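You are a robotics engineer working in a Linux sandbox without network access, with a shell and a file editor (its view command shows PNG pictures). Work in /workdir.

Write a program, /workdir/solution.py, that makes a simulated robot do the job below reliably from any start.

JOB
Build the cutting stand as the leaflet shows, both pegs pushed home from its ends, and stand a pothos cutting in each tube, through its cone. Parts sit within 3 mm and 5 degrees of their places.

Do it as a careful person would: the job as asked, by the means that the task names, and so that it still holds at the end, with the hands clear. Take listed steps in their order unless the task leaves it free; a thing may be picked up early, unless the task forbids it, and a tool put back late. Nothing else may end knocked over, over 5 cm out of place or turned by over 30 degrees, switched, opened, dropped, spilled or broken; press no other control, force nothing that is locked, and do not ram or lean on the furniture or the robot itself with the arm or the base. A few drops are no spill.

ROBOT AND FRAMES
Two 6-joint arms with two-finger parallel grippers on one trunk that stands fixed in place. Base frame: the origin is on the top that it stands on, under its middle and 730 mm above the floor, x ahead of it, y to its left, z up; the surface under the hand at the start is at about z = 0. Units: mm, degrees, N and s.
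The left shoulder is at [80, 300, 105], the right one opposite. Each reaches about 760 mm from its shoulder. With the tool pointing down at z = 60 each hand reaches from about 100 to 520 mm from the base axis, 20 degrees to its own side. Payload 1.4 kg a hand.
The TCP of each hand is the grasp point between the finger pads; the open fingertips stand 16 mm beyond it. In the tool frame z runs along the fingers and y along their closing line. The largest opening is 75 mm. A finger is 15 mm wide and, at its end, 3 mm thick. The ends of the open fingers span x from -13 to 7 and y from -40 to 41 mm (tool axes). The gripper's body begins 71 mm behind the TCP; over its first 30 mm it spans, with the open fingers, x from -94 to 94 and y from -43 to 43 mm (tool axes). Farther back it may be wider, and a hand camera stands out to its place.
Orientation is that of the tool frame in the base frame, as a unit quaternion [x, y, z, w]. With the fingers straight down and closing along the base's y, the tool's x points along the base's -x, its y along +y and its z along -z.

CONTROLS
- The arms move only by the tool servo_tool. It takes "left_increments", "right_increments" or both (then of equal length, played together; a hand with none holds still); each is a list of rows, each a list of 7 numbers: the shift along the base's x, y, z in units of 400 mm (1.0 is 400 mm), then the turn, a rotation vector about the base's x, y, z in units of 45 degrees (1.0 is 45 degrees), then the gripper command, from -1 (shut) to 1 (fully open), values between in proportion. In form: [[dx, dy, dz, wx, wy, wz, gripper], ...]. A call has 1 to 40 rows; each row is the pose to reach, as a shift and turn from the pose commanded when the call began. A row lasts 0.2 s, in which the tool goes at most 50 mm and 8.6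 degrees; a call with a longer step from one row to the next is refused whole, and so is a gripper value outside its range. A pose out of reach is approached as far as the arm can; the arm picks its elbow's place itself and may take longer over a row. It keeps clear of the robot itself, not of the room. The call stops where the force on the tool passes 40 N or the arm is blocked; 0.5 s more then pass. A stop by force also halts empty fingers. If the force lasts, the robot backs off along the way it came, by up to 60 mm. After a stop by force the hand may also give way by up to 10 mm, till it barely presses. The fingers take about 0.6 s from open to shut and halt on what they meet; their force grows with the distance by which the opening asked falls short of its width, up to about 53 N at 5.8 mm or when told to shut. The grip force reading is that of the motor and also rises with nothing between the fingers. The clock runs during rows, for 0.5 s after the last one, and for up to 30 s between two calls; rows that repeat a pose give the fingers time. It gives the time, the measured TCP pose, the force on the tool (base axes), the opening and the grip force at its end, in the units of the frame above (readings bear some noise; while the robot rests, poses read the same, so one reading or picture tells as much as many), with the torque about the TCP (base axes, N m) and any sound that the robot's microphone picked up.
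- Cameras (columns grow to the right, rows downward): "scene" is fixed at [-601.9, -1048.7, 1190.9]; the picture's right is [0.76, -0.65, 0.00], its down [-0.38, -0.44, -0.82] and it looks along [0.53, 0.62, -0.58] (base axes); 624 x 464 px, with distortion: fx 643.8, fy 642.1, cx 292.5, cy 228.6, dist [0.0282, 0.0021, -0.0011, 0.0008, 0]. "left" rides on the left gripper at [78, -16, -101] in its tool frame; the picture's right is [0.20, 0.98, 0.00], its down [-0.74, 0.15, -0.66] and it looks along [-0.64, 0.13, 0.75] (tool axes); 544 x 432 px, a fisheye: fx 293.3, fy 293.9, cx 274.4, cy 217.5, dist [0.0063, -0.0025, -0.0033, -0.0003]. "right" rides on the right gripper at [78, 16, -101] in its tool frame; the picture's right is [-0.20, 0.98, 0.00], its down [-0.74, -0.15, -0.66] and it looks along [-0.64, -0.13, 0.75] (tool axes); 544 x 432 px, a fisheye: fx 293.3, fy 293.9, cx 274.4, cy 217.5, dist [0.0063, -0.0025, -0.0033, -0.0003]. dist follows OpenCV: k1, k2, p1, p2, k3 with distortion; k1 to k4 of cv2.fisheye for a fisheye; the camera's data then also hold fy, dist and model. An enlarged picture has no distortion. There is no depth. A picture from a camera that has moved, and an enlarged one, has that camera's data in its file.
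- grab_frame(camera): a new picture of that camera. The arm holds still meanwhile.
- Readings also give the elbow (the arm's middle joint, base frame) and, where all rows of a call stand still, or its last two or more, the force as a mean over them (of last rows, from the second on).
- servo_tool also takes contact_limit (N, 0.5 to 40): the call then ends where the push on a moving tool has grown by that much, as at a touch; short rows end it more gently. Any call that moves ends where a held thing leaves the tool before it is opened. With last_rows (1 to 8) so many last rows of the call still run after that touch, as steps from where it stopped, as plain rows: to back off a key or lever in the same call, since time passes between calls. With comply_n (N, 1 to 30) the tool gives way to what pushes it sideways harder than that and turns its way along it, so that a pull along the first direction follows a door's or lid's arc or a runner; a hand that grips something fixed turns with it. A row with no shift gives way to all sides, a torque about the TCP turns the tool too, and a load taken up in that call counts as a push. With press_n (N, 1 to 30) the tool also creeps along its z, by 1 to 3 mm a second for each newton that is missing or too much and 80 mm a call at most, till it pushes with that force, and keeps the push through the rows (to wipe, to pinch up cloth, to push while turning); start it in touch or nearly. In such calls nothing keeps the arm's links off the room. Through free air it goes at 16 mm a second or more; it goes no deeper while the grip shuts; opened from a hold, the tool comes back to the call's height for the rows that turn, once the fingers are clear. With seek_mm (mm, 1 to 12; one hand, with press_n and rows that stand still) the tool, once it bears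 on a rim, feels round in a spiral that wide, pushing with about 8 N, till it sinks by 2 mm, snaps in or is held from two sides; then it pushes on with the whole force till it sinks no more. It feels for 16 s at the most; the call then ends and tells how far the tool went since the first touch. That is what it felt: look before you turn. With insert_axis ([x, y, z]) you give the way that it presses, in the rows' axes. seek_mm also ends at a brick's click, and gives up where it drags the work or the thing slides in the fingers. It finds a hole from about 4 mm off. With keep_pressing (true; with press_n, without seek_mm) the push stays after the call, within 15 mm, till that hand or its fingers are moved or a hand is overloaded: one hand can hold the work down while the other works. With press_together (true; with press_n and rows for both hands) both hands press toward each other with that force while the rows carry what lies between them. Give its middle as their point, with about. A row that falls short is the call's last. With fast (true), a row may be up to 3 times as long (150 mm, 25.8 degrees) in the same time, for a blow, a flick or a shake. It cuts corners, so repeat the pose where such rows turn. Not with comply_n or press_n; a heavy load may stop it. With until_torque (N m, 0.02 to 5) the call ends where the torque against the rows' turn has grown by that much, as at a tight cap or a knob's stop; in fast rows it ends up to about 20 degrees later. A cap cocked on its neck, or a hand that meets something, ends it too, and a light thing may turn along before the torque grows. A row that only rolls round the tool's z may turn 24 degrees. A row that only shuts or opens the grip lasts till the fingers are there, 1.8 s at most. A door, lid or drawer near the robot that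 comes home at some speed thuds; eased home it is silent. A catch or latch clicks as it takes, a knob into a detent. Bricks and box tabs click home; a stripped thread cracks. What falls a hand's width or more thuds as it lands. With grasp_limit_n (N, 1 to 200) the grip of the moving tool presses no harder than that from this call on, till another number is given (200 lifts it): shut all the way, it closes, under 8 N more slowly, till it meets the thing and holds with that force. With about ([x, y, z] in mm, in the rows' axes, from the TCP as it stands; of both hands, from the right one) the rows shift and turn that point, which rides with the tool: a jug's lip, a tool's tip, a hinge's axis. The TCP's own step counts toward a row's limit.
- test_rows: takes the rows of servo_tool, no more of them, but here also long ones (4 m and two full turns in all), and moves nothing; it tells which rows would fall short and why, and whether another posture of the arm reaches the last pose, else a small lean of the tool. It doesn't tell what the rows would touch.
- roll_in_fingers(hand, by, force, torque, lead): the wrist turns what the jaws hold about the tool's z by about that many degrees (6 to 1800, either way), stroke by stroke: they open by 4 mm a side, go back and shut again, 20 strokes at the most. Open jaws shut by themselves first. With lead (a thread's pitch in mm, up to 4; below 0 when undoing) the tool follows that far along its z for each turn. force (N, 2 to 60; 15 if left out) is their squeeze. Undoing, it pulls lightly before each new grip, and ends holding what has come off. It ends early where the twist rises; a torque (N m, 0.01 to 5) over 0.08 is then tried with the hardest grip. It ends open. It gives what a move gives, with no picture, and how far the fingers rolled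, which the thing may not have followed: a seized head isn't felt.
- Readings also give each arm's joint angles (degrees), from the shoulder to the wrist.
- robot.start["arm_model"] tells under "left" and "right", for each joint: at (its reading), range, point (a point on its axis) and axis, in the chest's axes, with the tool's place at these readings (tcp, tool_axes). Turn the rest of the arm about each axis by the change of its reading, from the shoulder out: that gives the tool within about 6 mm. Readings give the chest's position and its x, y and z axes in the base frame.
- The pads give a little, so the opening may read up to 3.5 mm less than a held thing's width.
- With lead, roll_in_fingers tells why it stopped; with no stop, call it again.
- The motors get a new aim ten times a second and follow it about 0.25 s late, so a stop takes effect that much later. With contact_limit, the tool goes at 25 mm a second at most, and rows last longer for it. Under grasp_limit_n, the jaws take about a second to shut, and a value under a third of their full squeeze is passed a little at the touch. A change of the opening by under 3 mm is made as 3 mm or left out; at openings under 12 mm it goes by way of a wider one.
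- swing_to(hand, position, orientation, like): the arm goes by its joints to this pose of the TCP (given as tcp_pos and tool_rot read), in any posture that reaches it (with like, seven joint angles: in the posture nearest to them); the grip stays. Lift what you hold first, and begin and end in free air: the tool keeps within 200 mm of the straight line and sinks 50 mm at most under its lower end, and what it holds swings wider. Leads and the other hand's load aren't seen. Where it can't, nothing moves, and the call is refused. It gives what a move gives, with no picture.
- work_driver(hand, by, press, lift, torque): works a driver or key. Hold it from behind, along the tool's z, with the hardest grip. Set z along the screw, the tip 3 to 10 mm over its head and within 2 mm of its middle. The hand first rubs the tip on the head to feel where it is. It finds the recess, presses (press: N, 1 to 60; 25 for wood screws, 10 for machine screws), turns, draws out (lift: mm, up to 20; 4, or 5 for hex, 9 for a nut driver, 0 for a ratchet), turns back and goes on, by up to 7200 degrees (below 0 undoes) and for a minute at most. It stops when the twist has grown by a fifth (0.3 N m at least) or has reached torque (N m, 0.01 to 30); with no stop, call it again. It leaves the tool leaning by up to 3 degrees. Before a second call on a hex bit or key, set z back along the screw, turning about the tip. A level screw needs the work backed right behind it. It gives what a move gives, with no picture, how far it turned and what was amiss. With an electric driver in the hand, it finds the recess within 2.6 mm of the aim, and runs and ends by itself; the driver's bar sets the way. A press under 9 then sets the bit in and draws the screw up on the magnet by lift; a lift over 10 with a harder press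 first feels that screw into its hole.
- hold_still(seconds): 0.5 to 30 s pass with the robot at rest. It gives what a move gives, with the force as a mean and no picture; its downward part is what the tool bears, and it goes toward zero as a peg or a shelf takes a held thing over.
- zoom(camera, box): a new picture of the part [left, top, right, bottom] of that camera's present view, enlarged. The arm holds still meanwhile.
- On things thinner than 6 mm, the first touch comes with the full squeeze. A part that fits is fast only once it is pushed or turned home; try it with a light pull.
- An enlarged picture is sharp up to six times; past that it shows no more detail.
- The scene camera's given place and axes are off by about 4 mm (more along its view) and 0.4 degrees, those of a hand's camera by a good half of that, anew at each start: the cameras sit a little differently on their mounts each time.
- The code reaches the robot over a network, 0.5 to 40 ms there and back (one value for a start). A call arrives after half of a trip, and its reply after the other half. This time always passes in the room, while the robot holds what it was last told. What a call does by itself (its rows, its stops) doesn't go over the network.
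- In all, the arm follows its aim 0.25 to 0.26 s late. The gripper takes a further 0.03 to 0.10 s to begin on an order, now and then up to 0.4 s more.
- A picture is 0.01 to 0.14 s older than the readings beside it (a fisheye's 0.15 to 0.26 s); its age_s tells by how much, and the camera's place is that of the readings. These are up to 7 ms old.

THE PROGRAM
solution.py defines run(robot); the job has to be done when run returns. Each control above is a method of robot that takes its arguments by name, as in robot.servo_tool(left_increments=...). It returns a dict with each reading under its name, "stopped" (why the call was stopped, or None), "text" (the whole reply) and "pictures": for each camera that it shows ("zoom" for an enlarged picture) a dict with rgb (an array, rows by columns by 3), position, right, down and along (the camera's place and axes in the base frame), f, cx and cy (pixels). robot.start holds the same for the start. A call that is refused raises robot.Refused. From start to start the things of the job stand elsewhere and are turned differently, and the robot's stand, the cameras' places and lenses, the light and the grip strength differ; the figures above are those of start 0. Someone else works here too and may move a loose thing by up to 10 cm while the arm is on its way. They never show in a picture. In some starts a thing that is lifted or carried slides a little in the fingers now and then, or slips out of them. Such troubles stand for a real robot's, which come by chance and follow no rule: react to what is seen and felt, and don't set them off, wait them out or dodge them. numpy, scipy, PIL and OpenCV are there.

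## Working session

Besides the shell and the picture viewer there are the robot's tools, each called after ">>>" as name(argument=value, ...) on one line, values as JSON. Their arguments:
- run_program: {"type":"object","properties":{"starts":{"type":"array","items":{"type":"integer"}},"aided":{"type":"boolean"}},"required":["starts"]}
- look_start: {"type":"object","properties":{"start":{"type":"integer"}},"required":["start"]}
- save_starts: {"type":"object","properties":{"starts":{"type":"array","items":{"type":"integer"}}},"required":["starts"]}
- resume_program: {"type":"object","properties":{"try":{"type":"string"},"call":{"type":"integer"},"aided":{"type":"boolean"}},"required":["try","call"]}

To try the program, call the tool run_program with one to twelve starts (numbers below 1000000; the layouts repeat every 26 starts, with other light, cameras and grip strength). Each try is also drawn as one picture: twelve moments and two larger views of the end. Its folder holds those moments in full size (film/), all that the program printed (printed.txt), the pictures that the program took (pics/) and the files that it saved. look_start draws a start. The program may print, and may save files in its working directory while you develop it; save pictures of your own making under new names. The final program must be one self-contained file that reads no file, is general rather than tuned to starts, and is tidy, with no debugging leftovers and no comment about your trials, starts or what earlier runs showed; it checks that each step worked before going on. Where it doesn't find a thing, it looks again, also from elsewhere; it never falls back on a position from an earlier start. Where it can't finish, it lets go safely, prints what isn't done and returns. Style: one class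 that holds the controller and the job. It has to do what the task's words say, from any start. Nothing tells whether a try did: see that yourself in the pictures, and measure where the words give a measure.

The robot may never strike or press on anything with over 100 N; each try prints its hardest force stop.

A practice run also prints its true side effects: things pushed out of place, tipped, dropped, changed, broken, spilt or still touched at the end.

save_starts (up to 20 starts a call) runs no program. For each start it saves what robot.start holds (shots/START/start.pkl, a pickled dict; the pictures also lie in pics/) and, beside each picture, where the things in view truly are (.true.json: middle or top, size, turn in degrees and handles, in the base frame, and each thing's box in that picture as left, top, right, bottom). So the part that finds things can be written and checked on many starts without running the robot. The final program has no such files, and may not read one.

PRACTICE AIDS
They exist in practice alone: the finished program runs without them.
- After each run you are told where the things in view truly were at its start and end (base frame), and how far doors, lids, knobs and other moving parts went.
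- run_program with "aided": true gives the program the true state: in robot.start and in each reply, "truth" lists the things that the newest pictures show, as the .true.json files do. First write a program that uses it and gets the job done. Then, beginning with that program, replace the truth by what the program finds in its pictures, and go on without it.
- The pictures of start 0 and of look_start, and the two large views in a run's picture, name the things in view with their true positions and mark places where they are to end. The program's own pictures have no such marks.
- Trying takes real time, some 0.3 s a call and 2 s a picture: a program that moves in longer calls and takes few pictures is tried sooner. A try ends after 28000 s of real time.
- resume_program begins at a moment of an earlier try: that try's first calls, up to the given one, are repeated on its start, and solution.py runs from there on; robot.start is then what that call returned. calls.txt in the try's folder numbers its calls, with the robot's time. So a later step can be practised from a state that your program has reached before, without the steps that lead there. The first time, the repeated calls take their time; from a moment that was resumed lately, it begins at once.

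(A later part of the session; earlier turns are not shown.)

```bash
cd /workdir; sed -n 370,945p core.py
```

```text
# ---------------------------------------------------------------- the job


def part(anchors, yaws, leans, depths, width, opening, symmetry=1, lift=25, force=200, thin=False, roll=0, upright=90):
    """A family of grips on a part, as tool poses in its frame. An anchor (x, z, cost) is the point between the pads.

    Lift is how far the part is raised when taken. A thin part is taken so that both corners of the pads cover it.
    A lean of more than upright costs more, as the hand's camera then sees little of the seat.
    """
    anchor, yaw, lean, depth = grid(np.arange(len(anchors)), yaws, leans, depths).T
    x, z, cost = np.array(anchors, float)[anchor.astype(int)].T
    cost = cost + depth / 8 + np.maximum(abs(lean) - upright, 0) / 15
    if thin:
        slant = np.radians(90 - abs(lean))
        depth = 16 + 7 * abs(np.tan(slant)) - (16 - depth) / np.cos(slant)
    grips = shift(x, 0, z) @ turn('y', roll) @ turn('z', yaw) @ turn('y', 180 - lean) @ shift(z=-depth)
    return Record(grips=grips, cost=cost, width=width, opening=opening, force=force,
                  symmetry=turn('z', np.arange(0, 360, 360 / symmetry)), lift=lift)


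ALONG_STEM = (-135, -120, -105, -90, -75, -60, 45, 60, 75, 90, 105, 120, 135)
# The first family of each kind is the usual one; the others serve in tight spots and for parts that have fallen over.
GRIPS = {
    'upright': [part([(0, 66, 0), (0, 84, 0.4), (0, 100, 1)], (90,), np.arange(-80, 81, 10), (0,), 14, 36, 2, lift=35),
                part([(0, 62, 0)], (0,), np.arange(-130, 131, 5), (10.5, 12.5, 15), 54, 75, 2)],
    'rail': [part([(0, 8, 0), (-35, 8, 1), (35, 8, 1), (-70, 8, 3), (70, 8, 3)], (0,), np.arange(-60, 61, 6), (6, 9, 12), 54, 75, 2)],
    'peg': [part([(-14, 9, 0), (-14, 12, 1)], (0, 180), np.arange(-70, 71, 7), (7, 9.5, 12), 16, 32),
            part([(-14, 9, 0.5)], (0, 180), np.arange(-180, 180, 9), (9.5, 12, 15), 16, 25),
            part([(0, 5, 1)], (90, 270), np.arange(-180, 180, 9), (9, 12, 15, 18), 46, 58),
            part([(6, 5, 1), (14, 5, 1.5)], (0, 180), np.arange(-70, 71, 7), (12, 14, 17), 10, 20)],
    'plate': [part([(0, 25, 0), (0, 28, 0.8)], (90,), np.arange(20, 65, 2), (4, 7, 10), 70, 75, lift=28),
              part([(0, 22, 1)], (90, 270), np.arange(-135, 136, 5), (8, 14, 16, 18), 70, 75, lift=28)],
    'tube': [part([(0, 98, 0)], (0,), np.arange(-70, 81, 10), (1, 5), 30, 52, 24, force=25, upright=35),
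             part([(0, 96, 0.5), (0, 70, 1)], (0,), np.arange(-130, 131, 10), (2, 7), 30, 42, 24, force=25)],
    'cone': [part([(0, 26, 0)], (0,), np.arange(-70, 81, 10), (0, 6), 44, 64, 24, force=25, upright=35),
             part([(0, 25, 1)], (0,), np.r_[-180:180:10, 46, 53, 56], (3, 10, 14), 44, 54, 24, force=25)],
    'cutting': [part([(0, 142, 0), (0, 130, 0.6)], np.arange(0, 360, 15), ALONG_STEM, (4, 8, 11, 13.5), 6, 22, lift=30, thin=True),
                part([(0, z, 1 + abs(z - 130) / 50) for z in range(15, 160, 20)], np.arange(0, 360, 15), ALONG_STEM,
                     (9, 13.5), 6, 15, lift=30, thin=True)],
}
# One finger behind a peg's head and the other behind its tenon squeeze the peg home.
SQUEEZE = part([(-14, 9.5, 0), (-14, 11, 0.5), (-14, 12.5, 1)], (90, 270), np.arange(-42, 43, 6), (16,), 32, 70, roll=-6)


def entry(depth, push, slides=(), tilt=(0, 0), last=0, lookout=(0, 0, 0), foot=((0, 0, 0),), frame=np.eye(4), leeway=(2.5, 5), speed=20):
    """How a part goes into its seat: how deep, with what push, and how far short of it the hand lets go.

    A tight fit is begun tilted, so that one corner dips in, and slides over the rim through points (x, y, push along x, push along y).
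    The z of the frame is the way out. From the lookout, beside the way in, the hand measures both; the foot goes in first.
    It counts as seated where the pictures show its foot within the leeway, along the way and across it.
    """
    return Record(depth=depth, push=push, slides=np.array(slides, float), tilt=np.array(tilt, float), last=last,
                  lookout=shift(*lookout), foot=np.array(foot, float), frame=frame, leeway=leeway, speed=speed)


ENTRIES = {
    'upright': entry(15, 2.5, [(-2.5, -3.5, 0, 0), (2, -3.5, 2, 0), (0, -3.5, -0.8, 0), (0, -3.5, 0, 0), (0, 2, 0, 1.5)], (3, 3.5)),
    'rail': entry(36, 4.5, [(-2.5, -3.5, 0, 0), (6, -3.5, 2, 0), (-6, -3.5, -2, 0), (0, -3.5, 0, 0), (0, 5, 0, 2)], (0, -3.5),
                  foot=[(x, 0, 0) for x in MORTISES], leeway=(2.5, 6)),
    'peg': entry(27, 1.2, [(-2, 0, 0, 0), (2, 0, 2, 0), (0, 0, -0.8, 0)], (5, 0), 16, (0, 0, 10), [(22, 0, 4)],
                 axes((0, 1, 0), (0, 0, -1), (-1, 0, 0), (22, 0, 4)), (6, 5)),
    'plate': entry(10, 2, [(-4, -3.5, 0, 0), (4, -3.5, 1.5, 0), (0.5, -3.5, 0.3, 0), (0.5, 3.5, 0.3, 1)], (5, 2.5),
                   lookout=(0, -22, 5), frame=turn('z', 90), speed=9),
    'tube': entry(83, 1.2, leeway=(3, 6)),
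    'cone': entry(12, 1, leeway=(3, 5)),
    'cutting': entry(118, 0.2, last=2, foot=[(0, 0, 0), (0, 0, 92)], leeway=(12, 16)),
}
HOVER, FAIR_COST, DETOUR, MOST_MOVES = 48, 11, 2, 6
# Ways of the open hand from a grip: their shares back along the fingers, upward and along the pads, their length and cost.
RETREATS = [(1, 0, 0, HOVER, 0), (1, 1, 0, HOVER, 0.1), (0, 1, 0, HOVER, 0.2), (1, 0, 0, 28, 2), (1, 1, 0, 28, 2), (0, 1, 0, 28, 2),
            (1, 0, -5, 40, 3), (1, 0, 5, 40, 3)]
WEIGHTS = {'rail': 0.18, 'upright': 0.04, 'plate': 0.09, 'tube': 0.05, 'cone': 0.025}
ANY_YAW = turn('z', np.arange(0, 360, 15))
# How parts can lie when they have fallen over, those first that are the soonest put right.
TUMBLES = {
    'upright': [turn('y', 90), turn('x', 90)],
    'peg': [turn('x', 90), turn('x', -90), turn('y', -90), turn('x', 180)],
    'plate': [turn('x', -90)],
    'tube': [turn('y', 90)],
    'cone': [turn('y', 60), turn('y', 90), turn('x', 180)],
}
# The hand cannot always turn a part all the way. Let go of in one of these poses, it topples into the rest of that number.
TOPPLES = {'peg': [(turn('x', 24), 0), (turn('x', -24), 0), (turn('x', 114), 1), (turn('x', -114), 2)], 'cone': [(turn('y', 108), 2)]}


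def on_origin(kind, R):
    points = apply(R, SHAPES[kind].edges[:, :3])
    return shift(*-(points.min(0) + points.max(0) * (1, 1, 0)) * (0.5, 0.5, 1)) @ R


def rests(kind):
    """The poses in which a thing can rest on the origin, the proper one first."""
    return [np.eye(4)] + [on_origin(kind, R) for R in TUMBLES.get(kind, ())]


def toppled(kind, T):
    """Where a thing comes to rest that is let go of at T."""
    for R, rank in TOPPLES.get(kind, ()):
        if np.allclose(R[2, :3], T[2, :3]):
            return T @ inverse(on_origin(kind, R)) @ rests(kind)[rank]
    return T


def lying(T):
    """How a cutting is set down: it keeps its roll and lies as low as it can."""
    roll = np.degrees(np.arctan2(T[2, 1], -T[2, 0]))
    poses = turn('y', np.arange(45, 135)) @ turn('z', roll) @ shift(z=-STEM / 2)
    heights = apply(poses, CUTTING_OUTLINE)[..., 2]
    i = (-heights.min(1)).argmin()
    return shift(z=5 - heights[i].min()) @ poses[i]


# The leaflet's steps, with the seats in the frame of the base board.
STEPS = {
    'upright': [shift(x, 0, 9) for x in MORTISES],
    'rail': [shift(z=86)],
    'peg': [turn('z', yaw) @ shift(-174.5, 0, 101) for yaw in (0, 180)],
    'plate': [shift(0, SLOT_Y, 14)],
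    'tube': [shift(x, 0, 18) for x in HOLES],
    'cone': [shift(x, 0, 111) for x in HOLES],
    'cutting': [shift(x, 0, 23) for x in HOLES],
}

# What stands on the table: how many, and the least score and share of edges that tell one.
INVENTORY = {'board': (1, 0.3, 0.55), 'leaflet': (1, 0.25, 0.5), 'block': (1, 0.45, 0.35), 'carton': (1, 0.2, 0.45), 'rail': (1, 0.35, 0.6),
             'rack': (1, 0.28, 0.4), 'cone': (4, 0.55, 0.4), 'peg': (2, 0.45, 0.4), 'tube': (4, 0.25, 0.5), 'cutting': (4, 0, 0.5),
             'upright': (2, 0.25, 0.5), 'plate': (1, 0.25, 0.5)}
SOUGHT = list(INVENTORY)[1:-2]
WARMTHS = {'upright': 0.12, 'rail': 0.12, 'peg': 0.22, 'plate': 0.3}
IN_RACK = [('upright', shift(-75, 0, 7)), ('upright', shift(-15, 0, 7)), ('plate', shift(60, 0, 12))]
IN_BLOCK = [shift(x, 0, 5) for x in (-90, -30, 30, 90)]

# ---------------------------------------------------------------- pictures

WIDE = (110, 10, 440, 290)
# How far a fit may stray from the expected pose, as a shift and a turn.
STANDING, LOOSE, FALLEN = (5, 5, 1, 0.5, 0.5, 5), (5, 5, 1.2, 2, 2, 1.5), (6, 6, 6, 10, 10, 10)
SLIDING, SWIVELLING, SEATED = (2, 0.6, 2, 0.7, 2.5, 0.7), (2, 0.6, 2, 0.7, 2.5, 4), (1.5, 1.5, 1.5, 1.5, 1.5, 1.5)


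def camera_pose(picture):
    return axes(picture['right'], picture['down'], picture['along'], picture['position'])


def lens_pixels(lens, X):
    """Where points of a camera's frame fall in its plain picture."""
    k = lens['dist']
    if lens['model'] == 'fisheye':
        angle = np.arctan2(norm(X[..., :2]), X[..., 2])
        xy = unit(X[..., :2]) * (angle * (1 + k[0] * angle ** 2 + k[1] * angle ** 4))[..., None]
    else:
        xy = X[..., :2] / np.maximum(X[..., 2:], 1)
        xy = xy * (1 + k[0] * (xy ** 2).sum(-1, keepdims=True))
    return xy * lens['f'] + (lens['cx'], lens['cy'])


def make_view(picture, C, blockers, doubt):
    image = cv2.GaussianBlur(picture['rgb'].astype(np.uint16) * 64, (0, 0), 0.8)
    return Record(image=image, f=picture['f'], C=C, centre=np.array([picture['cx'], picture['cy']]),
                  size=np.array(image.shape[1::-1]), blockers=blockers, doubt=picture['f'] * np.radians(doubt))


def tones(view):
    """How light, how warm and how green each pixel is."""
    r, g, b = cv2.split(cv2.log(view.image.astype(np.float32) / 64 + 10))
    return cv2.merge([(r + g + b) / 3, r - b, g - np.maximum(r, b)])


def pixels(view, X):
    return X[..., :2] / np.maximum(X[..., 2:], 1e-2) * view.f + view.centre


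def sample(image, uv):
    u = uv.reshape(len(uv), -1, 2).astype(np.float32)
    out = cv2.remap(image, u, None, cv2.INTER_LINEAR, borderMode=cv2.BORDER_REPLICATE)
    return out.reshape(uv.shape[:-1] + image.shape[2:])


def shows(view, points, blockers):
    uv = pixels(view, apply(inverse(view.C), points))
    return (uv > 0).all(1) & (uv < view.size).all(1) & ~hidden(view.C[:3, 3], points, view.blockers + blockers)


def outline(form, eye):
    """A shape's edges with the sides of its round walls, for an eye in the shape's frame."""
    out = [form.edges]
    for W, (z0, r0, z1, r1) in form.walls:
        x, y, z = apply(inverse(W), eye)
        cosine = (r0 + (r1 - r0) * (z - z0) / (z1 - z0)) / max(np.hypot(x, y), 1e-6)
        if abs(cosine) < 0.95:
            for a in np.arctan2(y, x) + np.arccos(cosine) * np.array([-1, 1]):
                out.append(moved_edges(line((r0 * np.cos(a), r0 * np.sin(a), z0), (r1 * np.cos(a), r1 * np.sin(a), z1)), W))
    return np.vstack(out)


def visible_edges(view, form, T, blockers=(), gap=5):
    """Points on the visible edges, their pixels and normals, and how a move of the shape shifts them."""
    M = inverse(view.C) @ T
    edges = outline(form, inverse(M)[:3, 3])
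    X = apply(M, edges[:, :3])
    uv = pixels(view, X)
    tangent = pixels(view, X + 0.1 * edges[:, 3:] @ M[:3, :3].T) - uv
    inside = (X[:, 2] > 15) & (uv > 4).all(1) & (uv < view.size - 5).all(1)
    count = np.floor(np.cumsum(7 * norm(tangent) * inside) / gap)
    i = np.flatnonzero(inside & (np.diff(count, prepend=-1) > 0))
    i = i[~hidden(view.C[:3, 3], apply(T, edges[i, :3]), moved(form.opaque, T, -0.2) + list(blockers) + view.blockers)]
    points, X, normal = edges[i, :3], X[i], unit(tangent[i])[:, ::-1] * (1, -1)
    slope = view.f / X[:, 2:] * np.c_[normal, -(normal * X[:, :2]).sum(1) / X[:, 2]] @ M[:3, :3]
    return points, uv[i], normal, np.c_[slope, np.radians(np.cross(points, slope))]


def nearest_edges(view, uv, normal, reach):
    """How far along each normal the picture has an edge, and how clear it is."""
    steps = np.arange(-reach - 2, reach + 3)
    along = normal[:, ::-1] * (1, -1)
    colour = sample(view.image, uv[:, None, None] + steps[:, None, None] * normal[:, None, None]
                    + np.array([-2, 0, 2])[:, None] * along[:, None, None]).mean(2) / 64
    slope = (colour[:, 2:] - colour[:, :-2]) / 2
    strength = np.sqrt(slope.mean(2) ** 2 + 2 * (slope[..., 0] - slope[..., 2]) ** 2) / (colour.mean((1, 2))[:, None] + 12)
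    a, b, c = strength[:, :-2], strength[:, 1:-1], strength[:, 2:]
    steps = steps[2:-2]
    merit = np.where((b >= a) & (b > c) & (b > 0.012), np.minimum(b, 0.06) ** 0.5 * np.exp(-(steps / (0.8 * reach)) ** 2), 0)
    best = np.arange(len(uv)), merit.argmax(1)
    a, b, c = a[best], b[best], c[best]
    return steps[best[1]] + 0.5 * (a - c) / np.minimum(a - 2 * b + c, -1e-9), np.where(merit[best] > 0, np.minimum(b / 0.03, 1), 0)


def best_nudge(view, form, T, blockers):
    """The shift of a picture, within the doubt about its camera's aim, at which it suits a shape best."""
    nudges = grid(span(3, 0.4), span(3, 0.4))
    u, v = np.degrees(nudges * view.doubt / view.f).T
    poses = view.C @ turn('y', u) @ turn('x', -v) @ inverse(view.C) @ T
    return nudges[(match(view, form, T, poses, 3, blockers) - 0.006 * norm(nudges) ** 2).argmax()] * view.doubt


def fit(views, form, T, expected, spread, blockers=(), reaches=(9, 6, 4, 3, 2, 2)):
    """Moves a shape from T until its edges lie on those of the pictures; spread holds it near the expected pose.

    Of several pictures, each may be nudged by as much as its camera's aim is in doubt.
    """
    result, doubts = Record(T=T, share=0.0, count=0, information=np.zeros((6, 6))), [view.doubt * (len(views) > 1) for view in views]
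    nudges = np.array([best_nudge(view, form, T, blockers) if doubt else (0, 0) for view, doubt in zip(views, doubts)])
    spread = np.r_[spread, np.repeat(doubts, 2) + 0.001]
    for reach in reaches:
        rows = []
        for view, nudge, own in zip(views, nudges, np.eye(len(views))):
            _, uv, normal, J = visible_edges(view, form, T, blockers)
            if len(uv):
                rows.append(np.c_[J, np.kron(own, normal), np.transpose(nearest_edges(view, uv + nudge, normal, reach))])
        if not rows:
            return result
        rows = np.vstack(rows)
        J, offset, clear = rows[:, :-2], rows[:, -2], rows[:, -1]
        strayed, step = np.r_[untwist(inverse(expected) @ T), nudges.ravel()], np.zeros(len(spread))
        prior = np.diag(max(1, len(rows) / len(views) / 12) / spread ** 2)
        for scale in (0.6, 0.36, 0.24, 0.18):
            weight = clear / (1 + ((offset - J @ step) / max(scale * reach, 0.4)) ** 2) ** 2
            information = J.T @ (J * weight[:, None])
            step = np.linalg.solve(information + prior, J.T @ (weight * offset) - prior @ strayed)
        T, nudges = T @ twist(step[:6]), nudges + step[6:].reshape(-1, 2)
    good = (abs(offset - J @ step) < 1) & (clear > 0)
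    return Record(T=T, share=good.mean(), count=int(good.sum()), information=information[:6, :6])


def edge_maps(view, tolerance):
< truncated lines 266-312 >
...max(0))[:2] / 2, yaw_of(T))
    reach, step = norm(body[:, :2] - middle[:2, 3]).max(), max(doubt / 7, 0.5)
    turns = span(min(np.degrees(doubt / reach), 12), np.degrees(1.5 * step / reach)) if len(form.yaws) > 1 or abs(T[2, 2]) < 0.9 else (0,)
    poses = middle @ flat(*grid(span(doubt, step), span(doubt, step), turns).T) @ inverse(middle) @ T
    scores = sum((match(v, form, T, poses, max(3, step * v.f / norm(v.C[:3, 3] - T[:3, 3])), blockers) for v in views), np.zeros(len(poses)))
    return best_fit(views, form, T, poses, scores, spread, blockers)


def locate_along(views, form, T, way, blockers):
    """Finds a shape that is at T or may have stopped short of it by up to the way."""
    poses = shift(*np.outer(way, np.linspace(0, 1, int(norm(way) / 1.5) + 2))) @ T
    return best_fit(views, form, T, poses, sum(match(v, form, T, poses, 4, blockers) for v in views), SEATED, blockers)


def locate_held(view, form, tool, grip, doubt, spread, blockers):
    """Finds a shape that may have slid and turned between the fingers by about doubt mm; gives its pose in the tool frame."""
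    pads = turn('y', np.degrees(np.arctan2(grip[0, 2], grip[2, 2])))
    held, T, step = joined([(form, inverse(pads) @ grip)]), tool @ pads, doubt / 7
    x, z, angle = grid(span(doubt, step), span(doubt, step), span(doubt, step * 1.4)).T
    poses = T @ shift(x, 0, z) @ turn('y', angle)
    found = best_fit([view], held, T, poses, match(view, held, T, poses, max(3, step * view.f / 150), blockers), spread, blockers)
    found.T = inverse(tool) @ found.T @ inverse(pads) @ grip
    found.share *= min(found.count / 40, 1)
    return found


def warmth(views, form, T, blockers):
    """How warm the colour is where the views would show a shape."""
    points = apply(T, balls(form.solids, 5)[:, :3])
    values = np.concatenate([sample(tones(v), pixels(v, apply(inverse(v.C), points)))[shows(v, points, blockers), 1] for v in views])
    return np.median(values) if len(values) else 0.0


# ---------------------------------------------------------------- maps
# A map shows a level plane from above, put together from many views; rows run along x, columns along y.

TABLE = (np.array([0, -960]), np.array([800, 880]))
CELL = 2.0


def onto_plane(view, image, z, region):
    scale = image.shape[1] / view.size[0]
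    centre = (view.centre + 0.5) * scale - 0.5
    M = inverse(view.C) @ shift(*region[0], z)
    H = np.array([[view.f * scale, 0, centre[0]], [0, view.f * scale, centre[1]], [0, 0, 1]]) @ (M[:3, [1, 0, 3]] * (CELL, CELL, 1))
    size = ((region[1] - region[0]) / CELL).astype(int)
    return cv2.warpPerspective(image, H, (size[1], size[0]), flags=cv2.INTER_LINEAR | cv2.WARP_INVERSE_MAP)


def coarse_rays(view):
    """The lines of sight through every eighth pixel, and the shape of their picture."""
    rows, columns = view.size[::-1] // 8
    uv = (grid(np.arange(rows), np.arange(columns))[:, ::-1] + 0.5) * view.size[0] / columns
    return unit(np.c_[(uv - view.centre) / view.f, np.ones(len(uv))] @ view.C[:3, :3].T), (rows, columns)


def trust(view, z, blockers):
    """A small picture of how well each part of a view shows the plane."""
    eye, (rays, size) = view.C[:3, 3], coarse_rays(view)
    steep = np.maximum(-rays[:, 2], 1e-3)
    length = (eye[2] - z) / steep
    weight = steep / (1 + (length / view.f / 1.2) ** 3) * (steep > 0.2) * ~hidden(eye, eye + rays * length[:, None], view.blockers + blockers)
    return cv2.erode(weight.reshape(size).astype(np.float32), np.ones((3, 3)), borderType=cv2.BORDER_CONSTANT, borderValue=0)


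def overhead(views, z, region, blockers):
    """The mean tones on a plane, its edges as vectors of twice their angle, and how well it was seen."""
    total, weights = 0, 1e-4
    for view in views:
        weight = onto_plane(view, trust(view, z, blockers), z, region)
        tone = onto_plane(view, tones(view), z, region)
        gx, gy = (cv2.Sobel(tone[..., :2], -1, *order) / 8 for order in ((0, 1), (1, 0)))
        xx, yy, xy = (product[..., 0] + product[..., 1] for product in (gx * gx, gy * gy, gx * gy))
        power = xx + yy + 0.025 ** 2
        total = total + weight[..., None] * cv2.merge([*cv2.split(tone), (xx - yy) / power, 2 * xy / power])
        weights = weights + weight
    total /= weights[..., None]
    total[weights < 2e-3, :3] = np.median(total[weights >= 2e-3, :3], 0) if (weights >= 2e-3).any() else 0
    return total


def from_above(form, rest):
    """A shape that has fallen over, reduced to its outline at half its height."""
    solids, offsets = moved(form.solids, rest), span(120, 1)
    level = apply(rest, form.edges[:, :3])[:, 2].max() / 2
    inside = np.min([distance(s, grid(offsets, offsets, (level,))) for s in solids], 0).reshape(len(offsets), -1) < 0.5
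    contour = max(cv2.findContours(inside.T.astype(np.uint8), cv2.RETR_EXTERNAL, cv2.CHAIN_APPROX_NONE)[0], key=len)
    points = cv2.approxPolyDP(contour, 1.2, True)[:, 0] + offsets[0]
    return shape([loop([(*p, level) for p in points], 0)], solids, level=level, tint=form.tint, yaws=np.arange(0, 360, 8))


def spot(views, form, region, count, blockers, base=0.0):
    """The likeliest poses of a shape that stands at the height base, each with its score."""
    chart = overhead(views, base + form.level, region, blockers)
    reach = norm(corners(form.solids)[:, :2]).max()
    step = CELL * (2 if reach > 60 else 1)
    chart = cv2.resize(chart, None, fx=CELL / step, fy=CELL / step, interpolation=cv2.INTER_AREA)
    offsets = span(reach + 14, step)
    cells = grid(offsets, offsets, (form.level - 1,))
    rim = form.edges[(abs(form.edges[:, 2] - form.level) < 1.5) & (abs(form.edges[:, 5]) < 0.1)]
    scores, yaws = np.zeros(chart.shape[:2], np.float32), np.zeros(chart.shape[:2])
    for yaw in form.yaws:
        index = np.round((apply(turn('z', yaw), rim[:, :3])[:, :2] - offsets[0]) / step).astype(int)
        kernel = np.zeros((len(offsets),) * 2, complex)
        np.add.at(kernel, tuple(index.T), -np.exp(2j * np.radians(yaw)) * (rim[:, 3] + 1j * rim[:, 4]) ** 2 / len(rim))
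        score = cv2.filter2D(chart[..., 3], -1, kernel.real) + cv2.filter2D(chart[..., 4], -1, kernel.imag)
        if form.tint:
            depth = np.min([distance(s, cells) for s in moved(form.solids, turn('z', yaw))], 0).reshape(kernel.shape)
            inner, outer = depth < 0, (depth > 3) & (depth < 14)
            contrast = cv2.filter2D(chart[..., :3] @ np.float32(form.tint), -1, inner / inner.sum() - outer / outer.sum())
            score = (score + 0.1) * np.clip(contrast / np.dot(form.tint, form.tint), 0, 1.2)
        yaws[score > scores] = yaw
        scores = np.maximum(scores, score)
    places = grid(*[np.arange(n) for n in scores.shape]) * step + region[0] + (step - CELL) / 2
    scores, found = scores.ravel(), []
    for _ in range(count):
        i = scores.argmax()
        found.append((flat(*places[i], yaws.flat[i]) @ shift(z=base), scores[i]))
        scores[norm(places - places[i]) < min(1.5 * reach, 50)] = 0
    return found


# ---------------------------------------------------------------- cuttings

# Marks on a cutting that look green, with their weights; those below zero lie just beside it.
CUTTING_MARKS = np.vstack([
    grid((0,), (0,), np.linspace(2, STEM, 16), (1,)), [(0, 8, 171, 1), (0, 0, -5, -1), (0, 0, -10, -0.5), (0, -3, 174, -0.5)],
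    np.c_[apply(LEAF, grid((-14, 0, 14), (0,), (8, 17, 26, 35))), np.full(12, 0.5)],
    np.c_[apply(LEAF, [(0, 0, 52)]), 1]])


def green_maps(views, blockers, printed):
    """For each view, how green its pixels are and how far they see. Printed things, and the room beyond the table, have green of their own."""
    out = []
    for view in views:
        eye, (rays, size) = view.C[:3, 3], coarse_rays(view)
        depth = 1000 * free_share(eye, eye + 1000 * rays, view.blockers + blockers)
        if printed is not None:
            depth[hidden(eye, eye + 1000 * rays, printed) | (eye[2] + 1000 * rays[:, 2] > 0)] = 0
        depth = cv2.resize(cv2.erode(depth.reshape(size).astype(np.float32), np.ones((3, 3))), tuple(view.size), interpolation=cv2.INTER_NEAREST)
        out.append(cv2.merge([np.clip(10 * tones(view)[..., 2] - 0.4, 0, 1) * (depth > 0), depth]))
    return out


def softened(chart, blur, grow=3):
    return cv2.merge([cv2.GaussianBlur(cv2.dilate(chart[..., 0], np.ones((grow, grow))), (0, 0), blur), chart[..., 1]])


def green_marks(views, maps, poses):
    """For each mark of a cutting at each of the poses: how much green the views show there, and how many of them see it."""
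    points, green, count = apply(poses, CUTTING_MARKS[:, :3]), 0, 0
    for view, chart in zip(views, maps):
        X = apply(inverse(view.C), points)
        found = cv2.remap(chart, pixels(view, X).astype(np.float32), None, cv2.INTER_LINEAR)
        seen = found[..., 1] > norm(X)
        green, count = green + found[..., 0] * seen, count + seen
    return green, count


def greenness(views, maps, poses):
    """How well a cutting at each of the poses suits the views."""
    green, count = green_marks(views, maps, poses)
    return (green + 0.1) / (count + 0.3) @ CUTTING_MARKS[:, 3] / CUTTING_MARKS[:, 3].clip(0).sum()


def green_share(views, maps, T):
    """The share of a cutting's marks in sight that look green; less if few are in sight."""
    green, count = green_marks(views, [softened(m, 0.3) for m in maps], T[None])
    weight = CUTTING_MARKS[:, 3].clip(0)
    return float(green[0] @ weight / max(count[0] @ weight, 4))


def fit_cutting(views, maps, T, pivot, spread, rng, lying=False):
    """Shifts a cutting and turns it about a pivot, by about the spread, to where it suits the views best."""
    doubt = max(spread[:3])
    mean, scatter, cutting = np.zeros(6), np.diag(np.array(spread, float)) ** 2, inverse(pivot) @ T
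    for blur in (doubt, doubt / 2, 1.0):
        soft = [softened(m, blur * v.f / norm(v.C[:3, 3] - T[:3, 3]), 1) for v, m in zip(views, maps)]
        for _ in range(7):
            steps = rng.multivariate_normal(mean, scatter, 300)
            poses = pivot @ twist(steps) @ cutting
            lowest = apply(poses, CUTTING_OUTLINE)[..., 2].min(1)
            scores = greenness(views, soft, poses) - 0.002 * norm(steps / spread) ** 2 * (not lying)
            best = steps[np.argsort(scores + lying * (0.01 * lowest.clip(max=0) - 0.001 * lowest.clip(0, 25)))[-30:]]
            mean, scatter = best.mean(0), 0.4 * scatter + 0.8 * np.cov(best.T)
    T = pivot @ twist(mean) @ cutting
    return T, greenness(views, [softened(m, 0.3) for m in maps], T[None])[0]


def fit_lying_cutting(views, maps, T, doubt, rng):
    T, score = fit_cutting(views, maps, T, T @ shift(z=STEM / 2), doubt * np.array([1, 1, 1, 0.6, 0.6, 3]), rng, True)
    return shift(z=max(2.7 - apply(T, CUTTING_OUTLINE[:2])[:, 2].min(), 0)) @ T, score


def fit_standing_cutting(views, maps, seat, rng):
    """Finds a cutting that leans in its cone, or has stopped short on its way in."""
    n, neck = 6000, shift(z=92)
    lean = twist(np.c_[rng.normal(0, 3, (n, 2)), rng.exponential(60, n) * (rng.random(n) < 0.3), rng.normal(0, 5, (n, 2)), np.zeros(n)])
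    poses = seat @ neck @ lean @ turn('z', rng.uniform(0, 360, n)) @ inverse(neck)
    order = np.argsort(-greenness(views, [softened(m, 5) for m in maps], poses))[:3]
    return max((fit_cutting(views, maps, T, T @ neck, np.array([3, 3, 6, 3, 3, 15]), rng) for T in poses[order]), key=lambda result: result[1])


def stem_guesses(view, chart):
    """Poses for a cutting along each thin green line of a view."""
    size = int(11 * view.f / (1.3 * view.C[2, 3])) | 1
    mask = (chart[..., 0] > 0.5).astype(np.uint8)
    leaves = cv2.dilate(cv2.morphologyEx(mask, cv2.MORPH_OPEN, np.ones((size, size))), np.ones((size, size)))
    lines = cv2.HoughLinesP(mask & ~leaves, 1, np.pi / 360, 4 * size, minLineLength=5 * size, maxLineGap=2 * size)
    kept, heights = [], grid((3, 12, 25, 45, 60, 80, 100), (3, 12, 24, 40, 55))
    for ends in sorted([] if lines is None else lines.reshape(-1, 2, 2), key=lambda e: -norm(e[1] - e[0])):
        if all(abs(np.linalg.det([unit(k[1] - k[0]), ends.mean(0) - k[0]])) > size for k in kept):
            kept.append(ends)
    out = []
    for ends in kept + [k[::-1] for k in kept]:
        rays = np.c_[(ends - view.centre) / view.f, (1, 1)] @ view.C[:3, :3].T
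        points = view.C[:3, 3] + rays * ((heights - view.C[2, 3]) / rays[:, 2])[..., None]
        way = unit(points[:, 1] - points[:, 0])
        along = turn('z', np.degrees(np.arctan2(way[:, 1], way[:, 0]))) @ turn('y', np.degrees(np.arccos(way[:, 2])))
        poses = np.vstack([shift(*points[:, 0].T) @ along, shift(*points[:, 1].T) @ along @ shift(z=-STEM)])
        poses = (poses[:, None] @ turn('z', np.arange(0, 360, 30))).reshape(-1, 4, 4)
        out.append(poses[apply(poses, CUTTING_OUTLINE)[..., 2].min(1) > -12])
    return out


def spot_cuttings(views, maps, region, count, standing, rng):
    """The likeliest poses of cuttings that lie about or have one of the standing poses, each with its score."""
    soft = [softened(m, 2) for m in maps]
    guesses = standing + [poses for v, m in zip(views, maps) for poses in stem_guesses(v, m)]
    guesses = [poses[greenness(views, soft, poses).argmax()] for poses in guesses]
    guesses = np.array([T for T in guesses if ((T[:2, 3] > region[0] - 80) & (T[:2, 3] < region[1] + 80)).all()])
    found = []
    for _ in range(count if len(guesses) else 0):
        order = np.argsort(-greenness(views, soft, guesses))[:3]
        found.append(max((fit_lying_cutting(views, maps, guesses[i], 4, rng) for i in order), key=lambda result: result[1]))
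        for view, *charts in zip(views, maps, soft):
            erase_cutting(view, charts, found[-1][0])
    return found


def erase_cutting(view, charts, T):
    """Takes the green of a cutting that is accounted for out of a view's maps."""
    X = apply(inverse(view.C) @ T, CUTTING_OUTLINE)
    if (X[:, 2] > 30).all():
        uv, mask = pixels(view, X).astype(np.int32), np.zeros(view.size[::-1], np.uint8)
        cv2.fillPoly(mask, [uv[2:]], 1)
        cv2.polylines(mask, [uv], False, 1, int(11 * view.f / X[:, 2].mean()) + 1)
        for chart in charts:
            chart[..., 0] *= 1 - mask


class Builder:
    def __init__(self, robot):
        self.robot = robot
        self.reply = robot.start
        self.rng = np.random.default_rng(0)
        self.lenses = robot.start['pictures']
        self.arms = {}
        for hand, side in SIDE.items():
            arm = self.arms[hand] = Record(
                nominal=shift(60, 300 * side), errors=ERROR_MEAN.copy(), spring=np.zeros(6), bearing=np.zeros(6), play=0.0,
                opening=FULL_OPENING, asked=FULL_OPENING, held=None, grip=None, move=None, read=None)
            arm.foot = arm.nominal
            arm.read = self.read_joints(hand)
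            arm.mount = inverse(frames(arm.nominal, arm.read)[-1]) @ camera_pose(self.lenses[hand])
```

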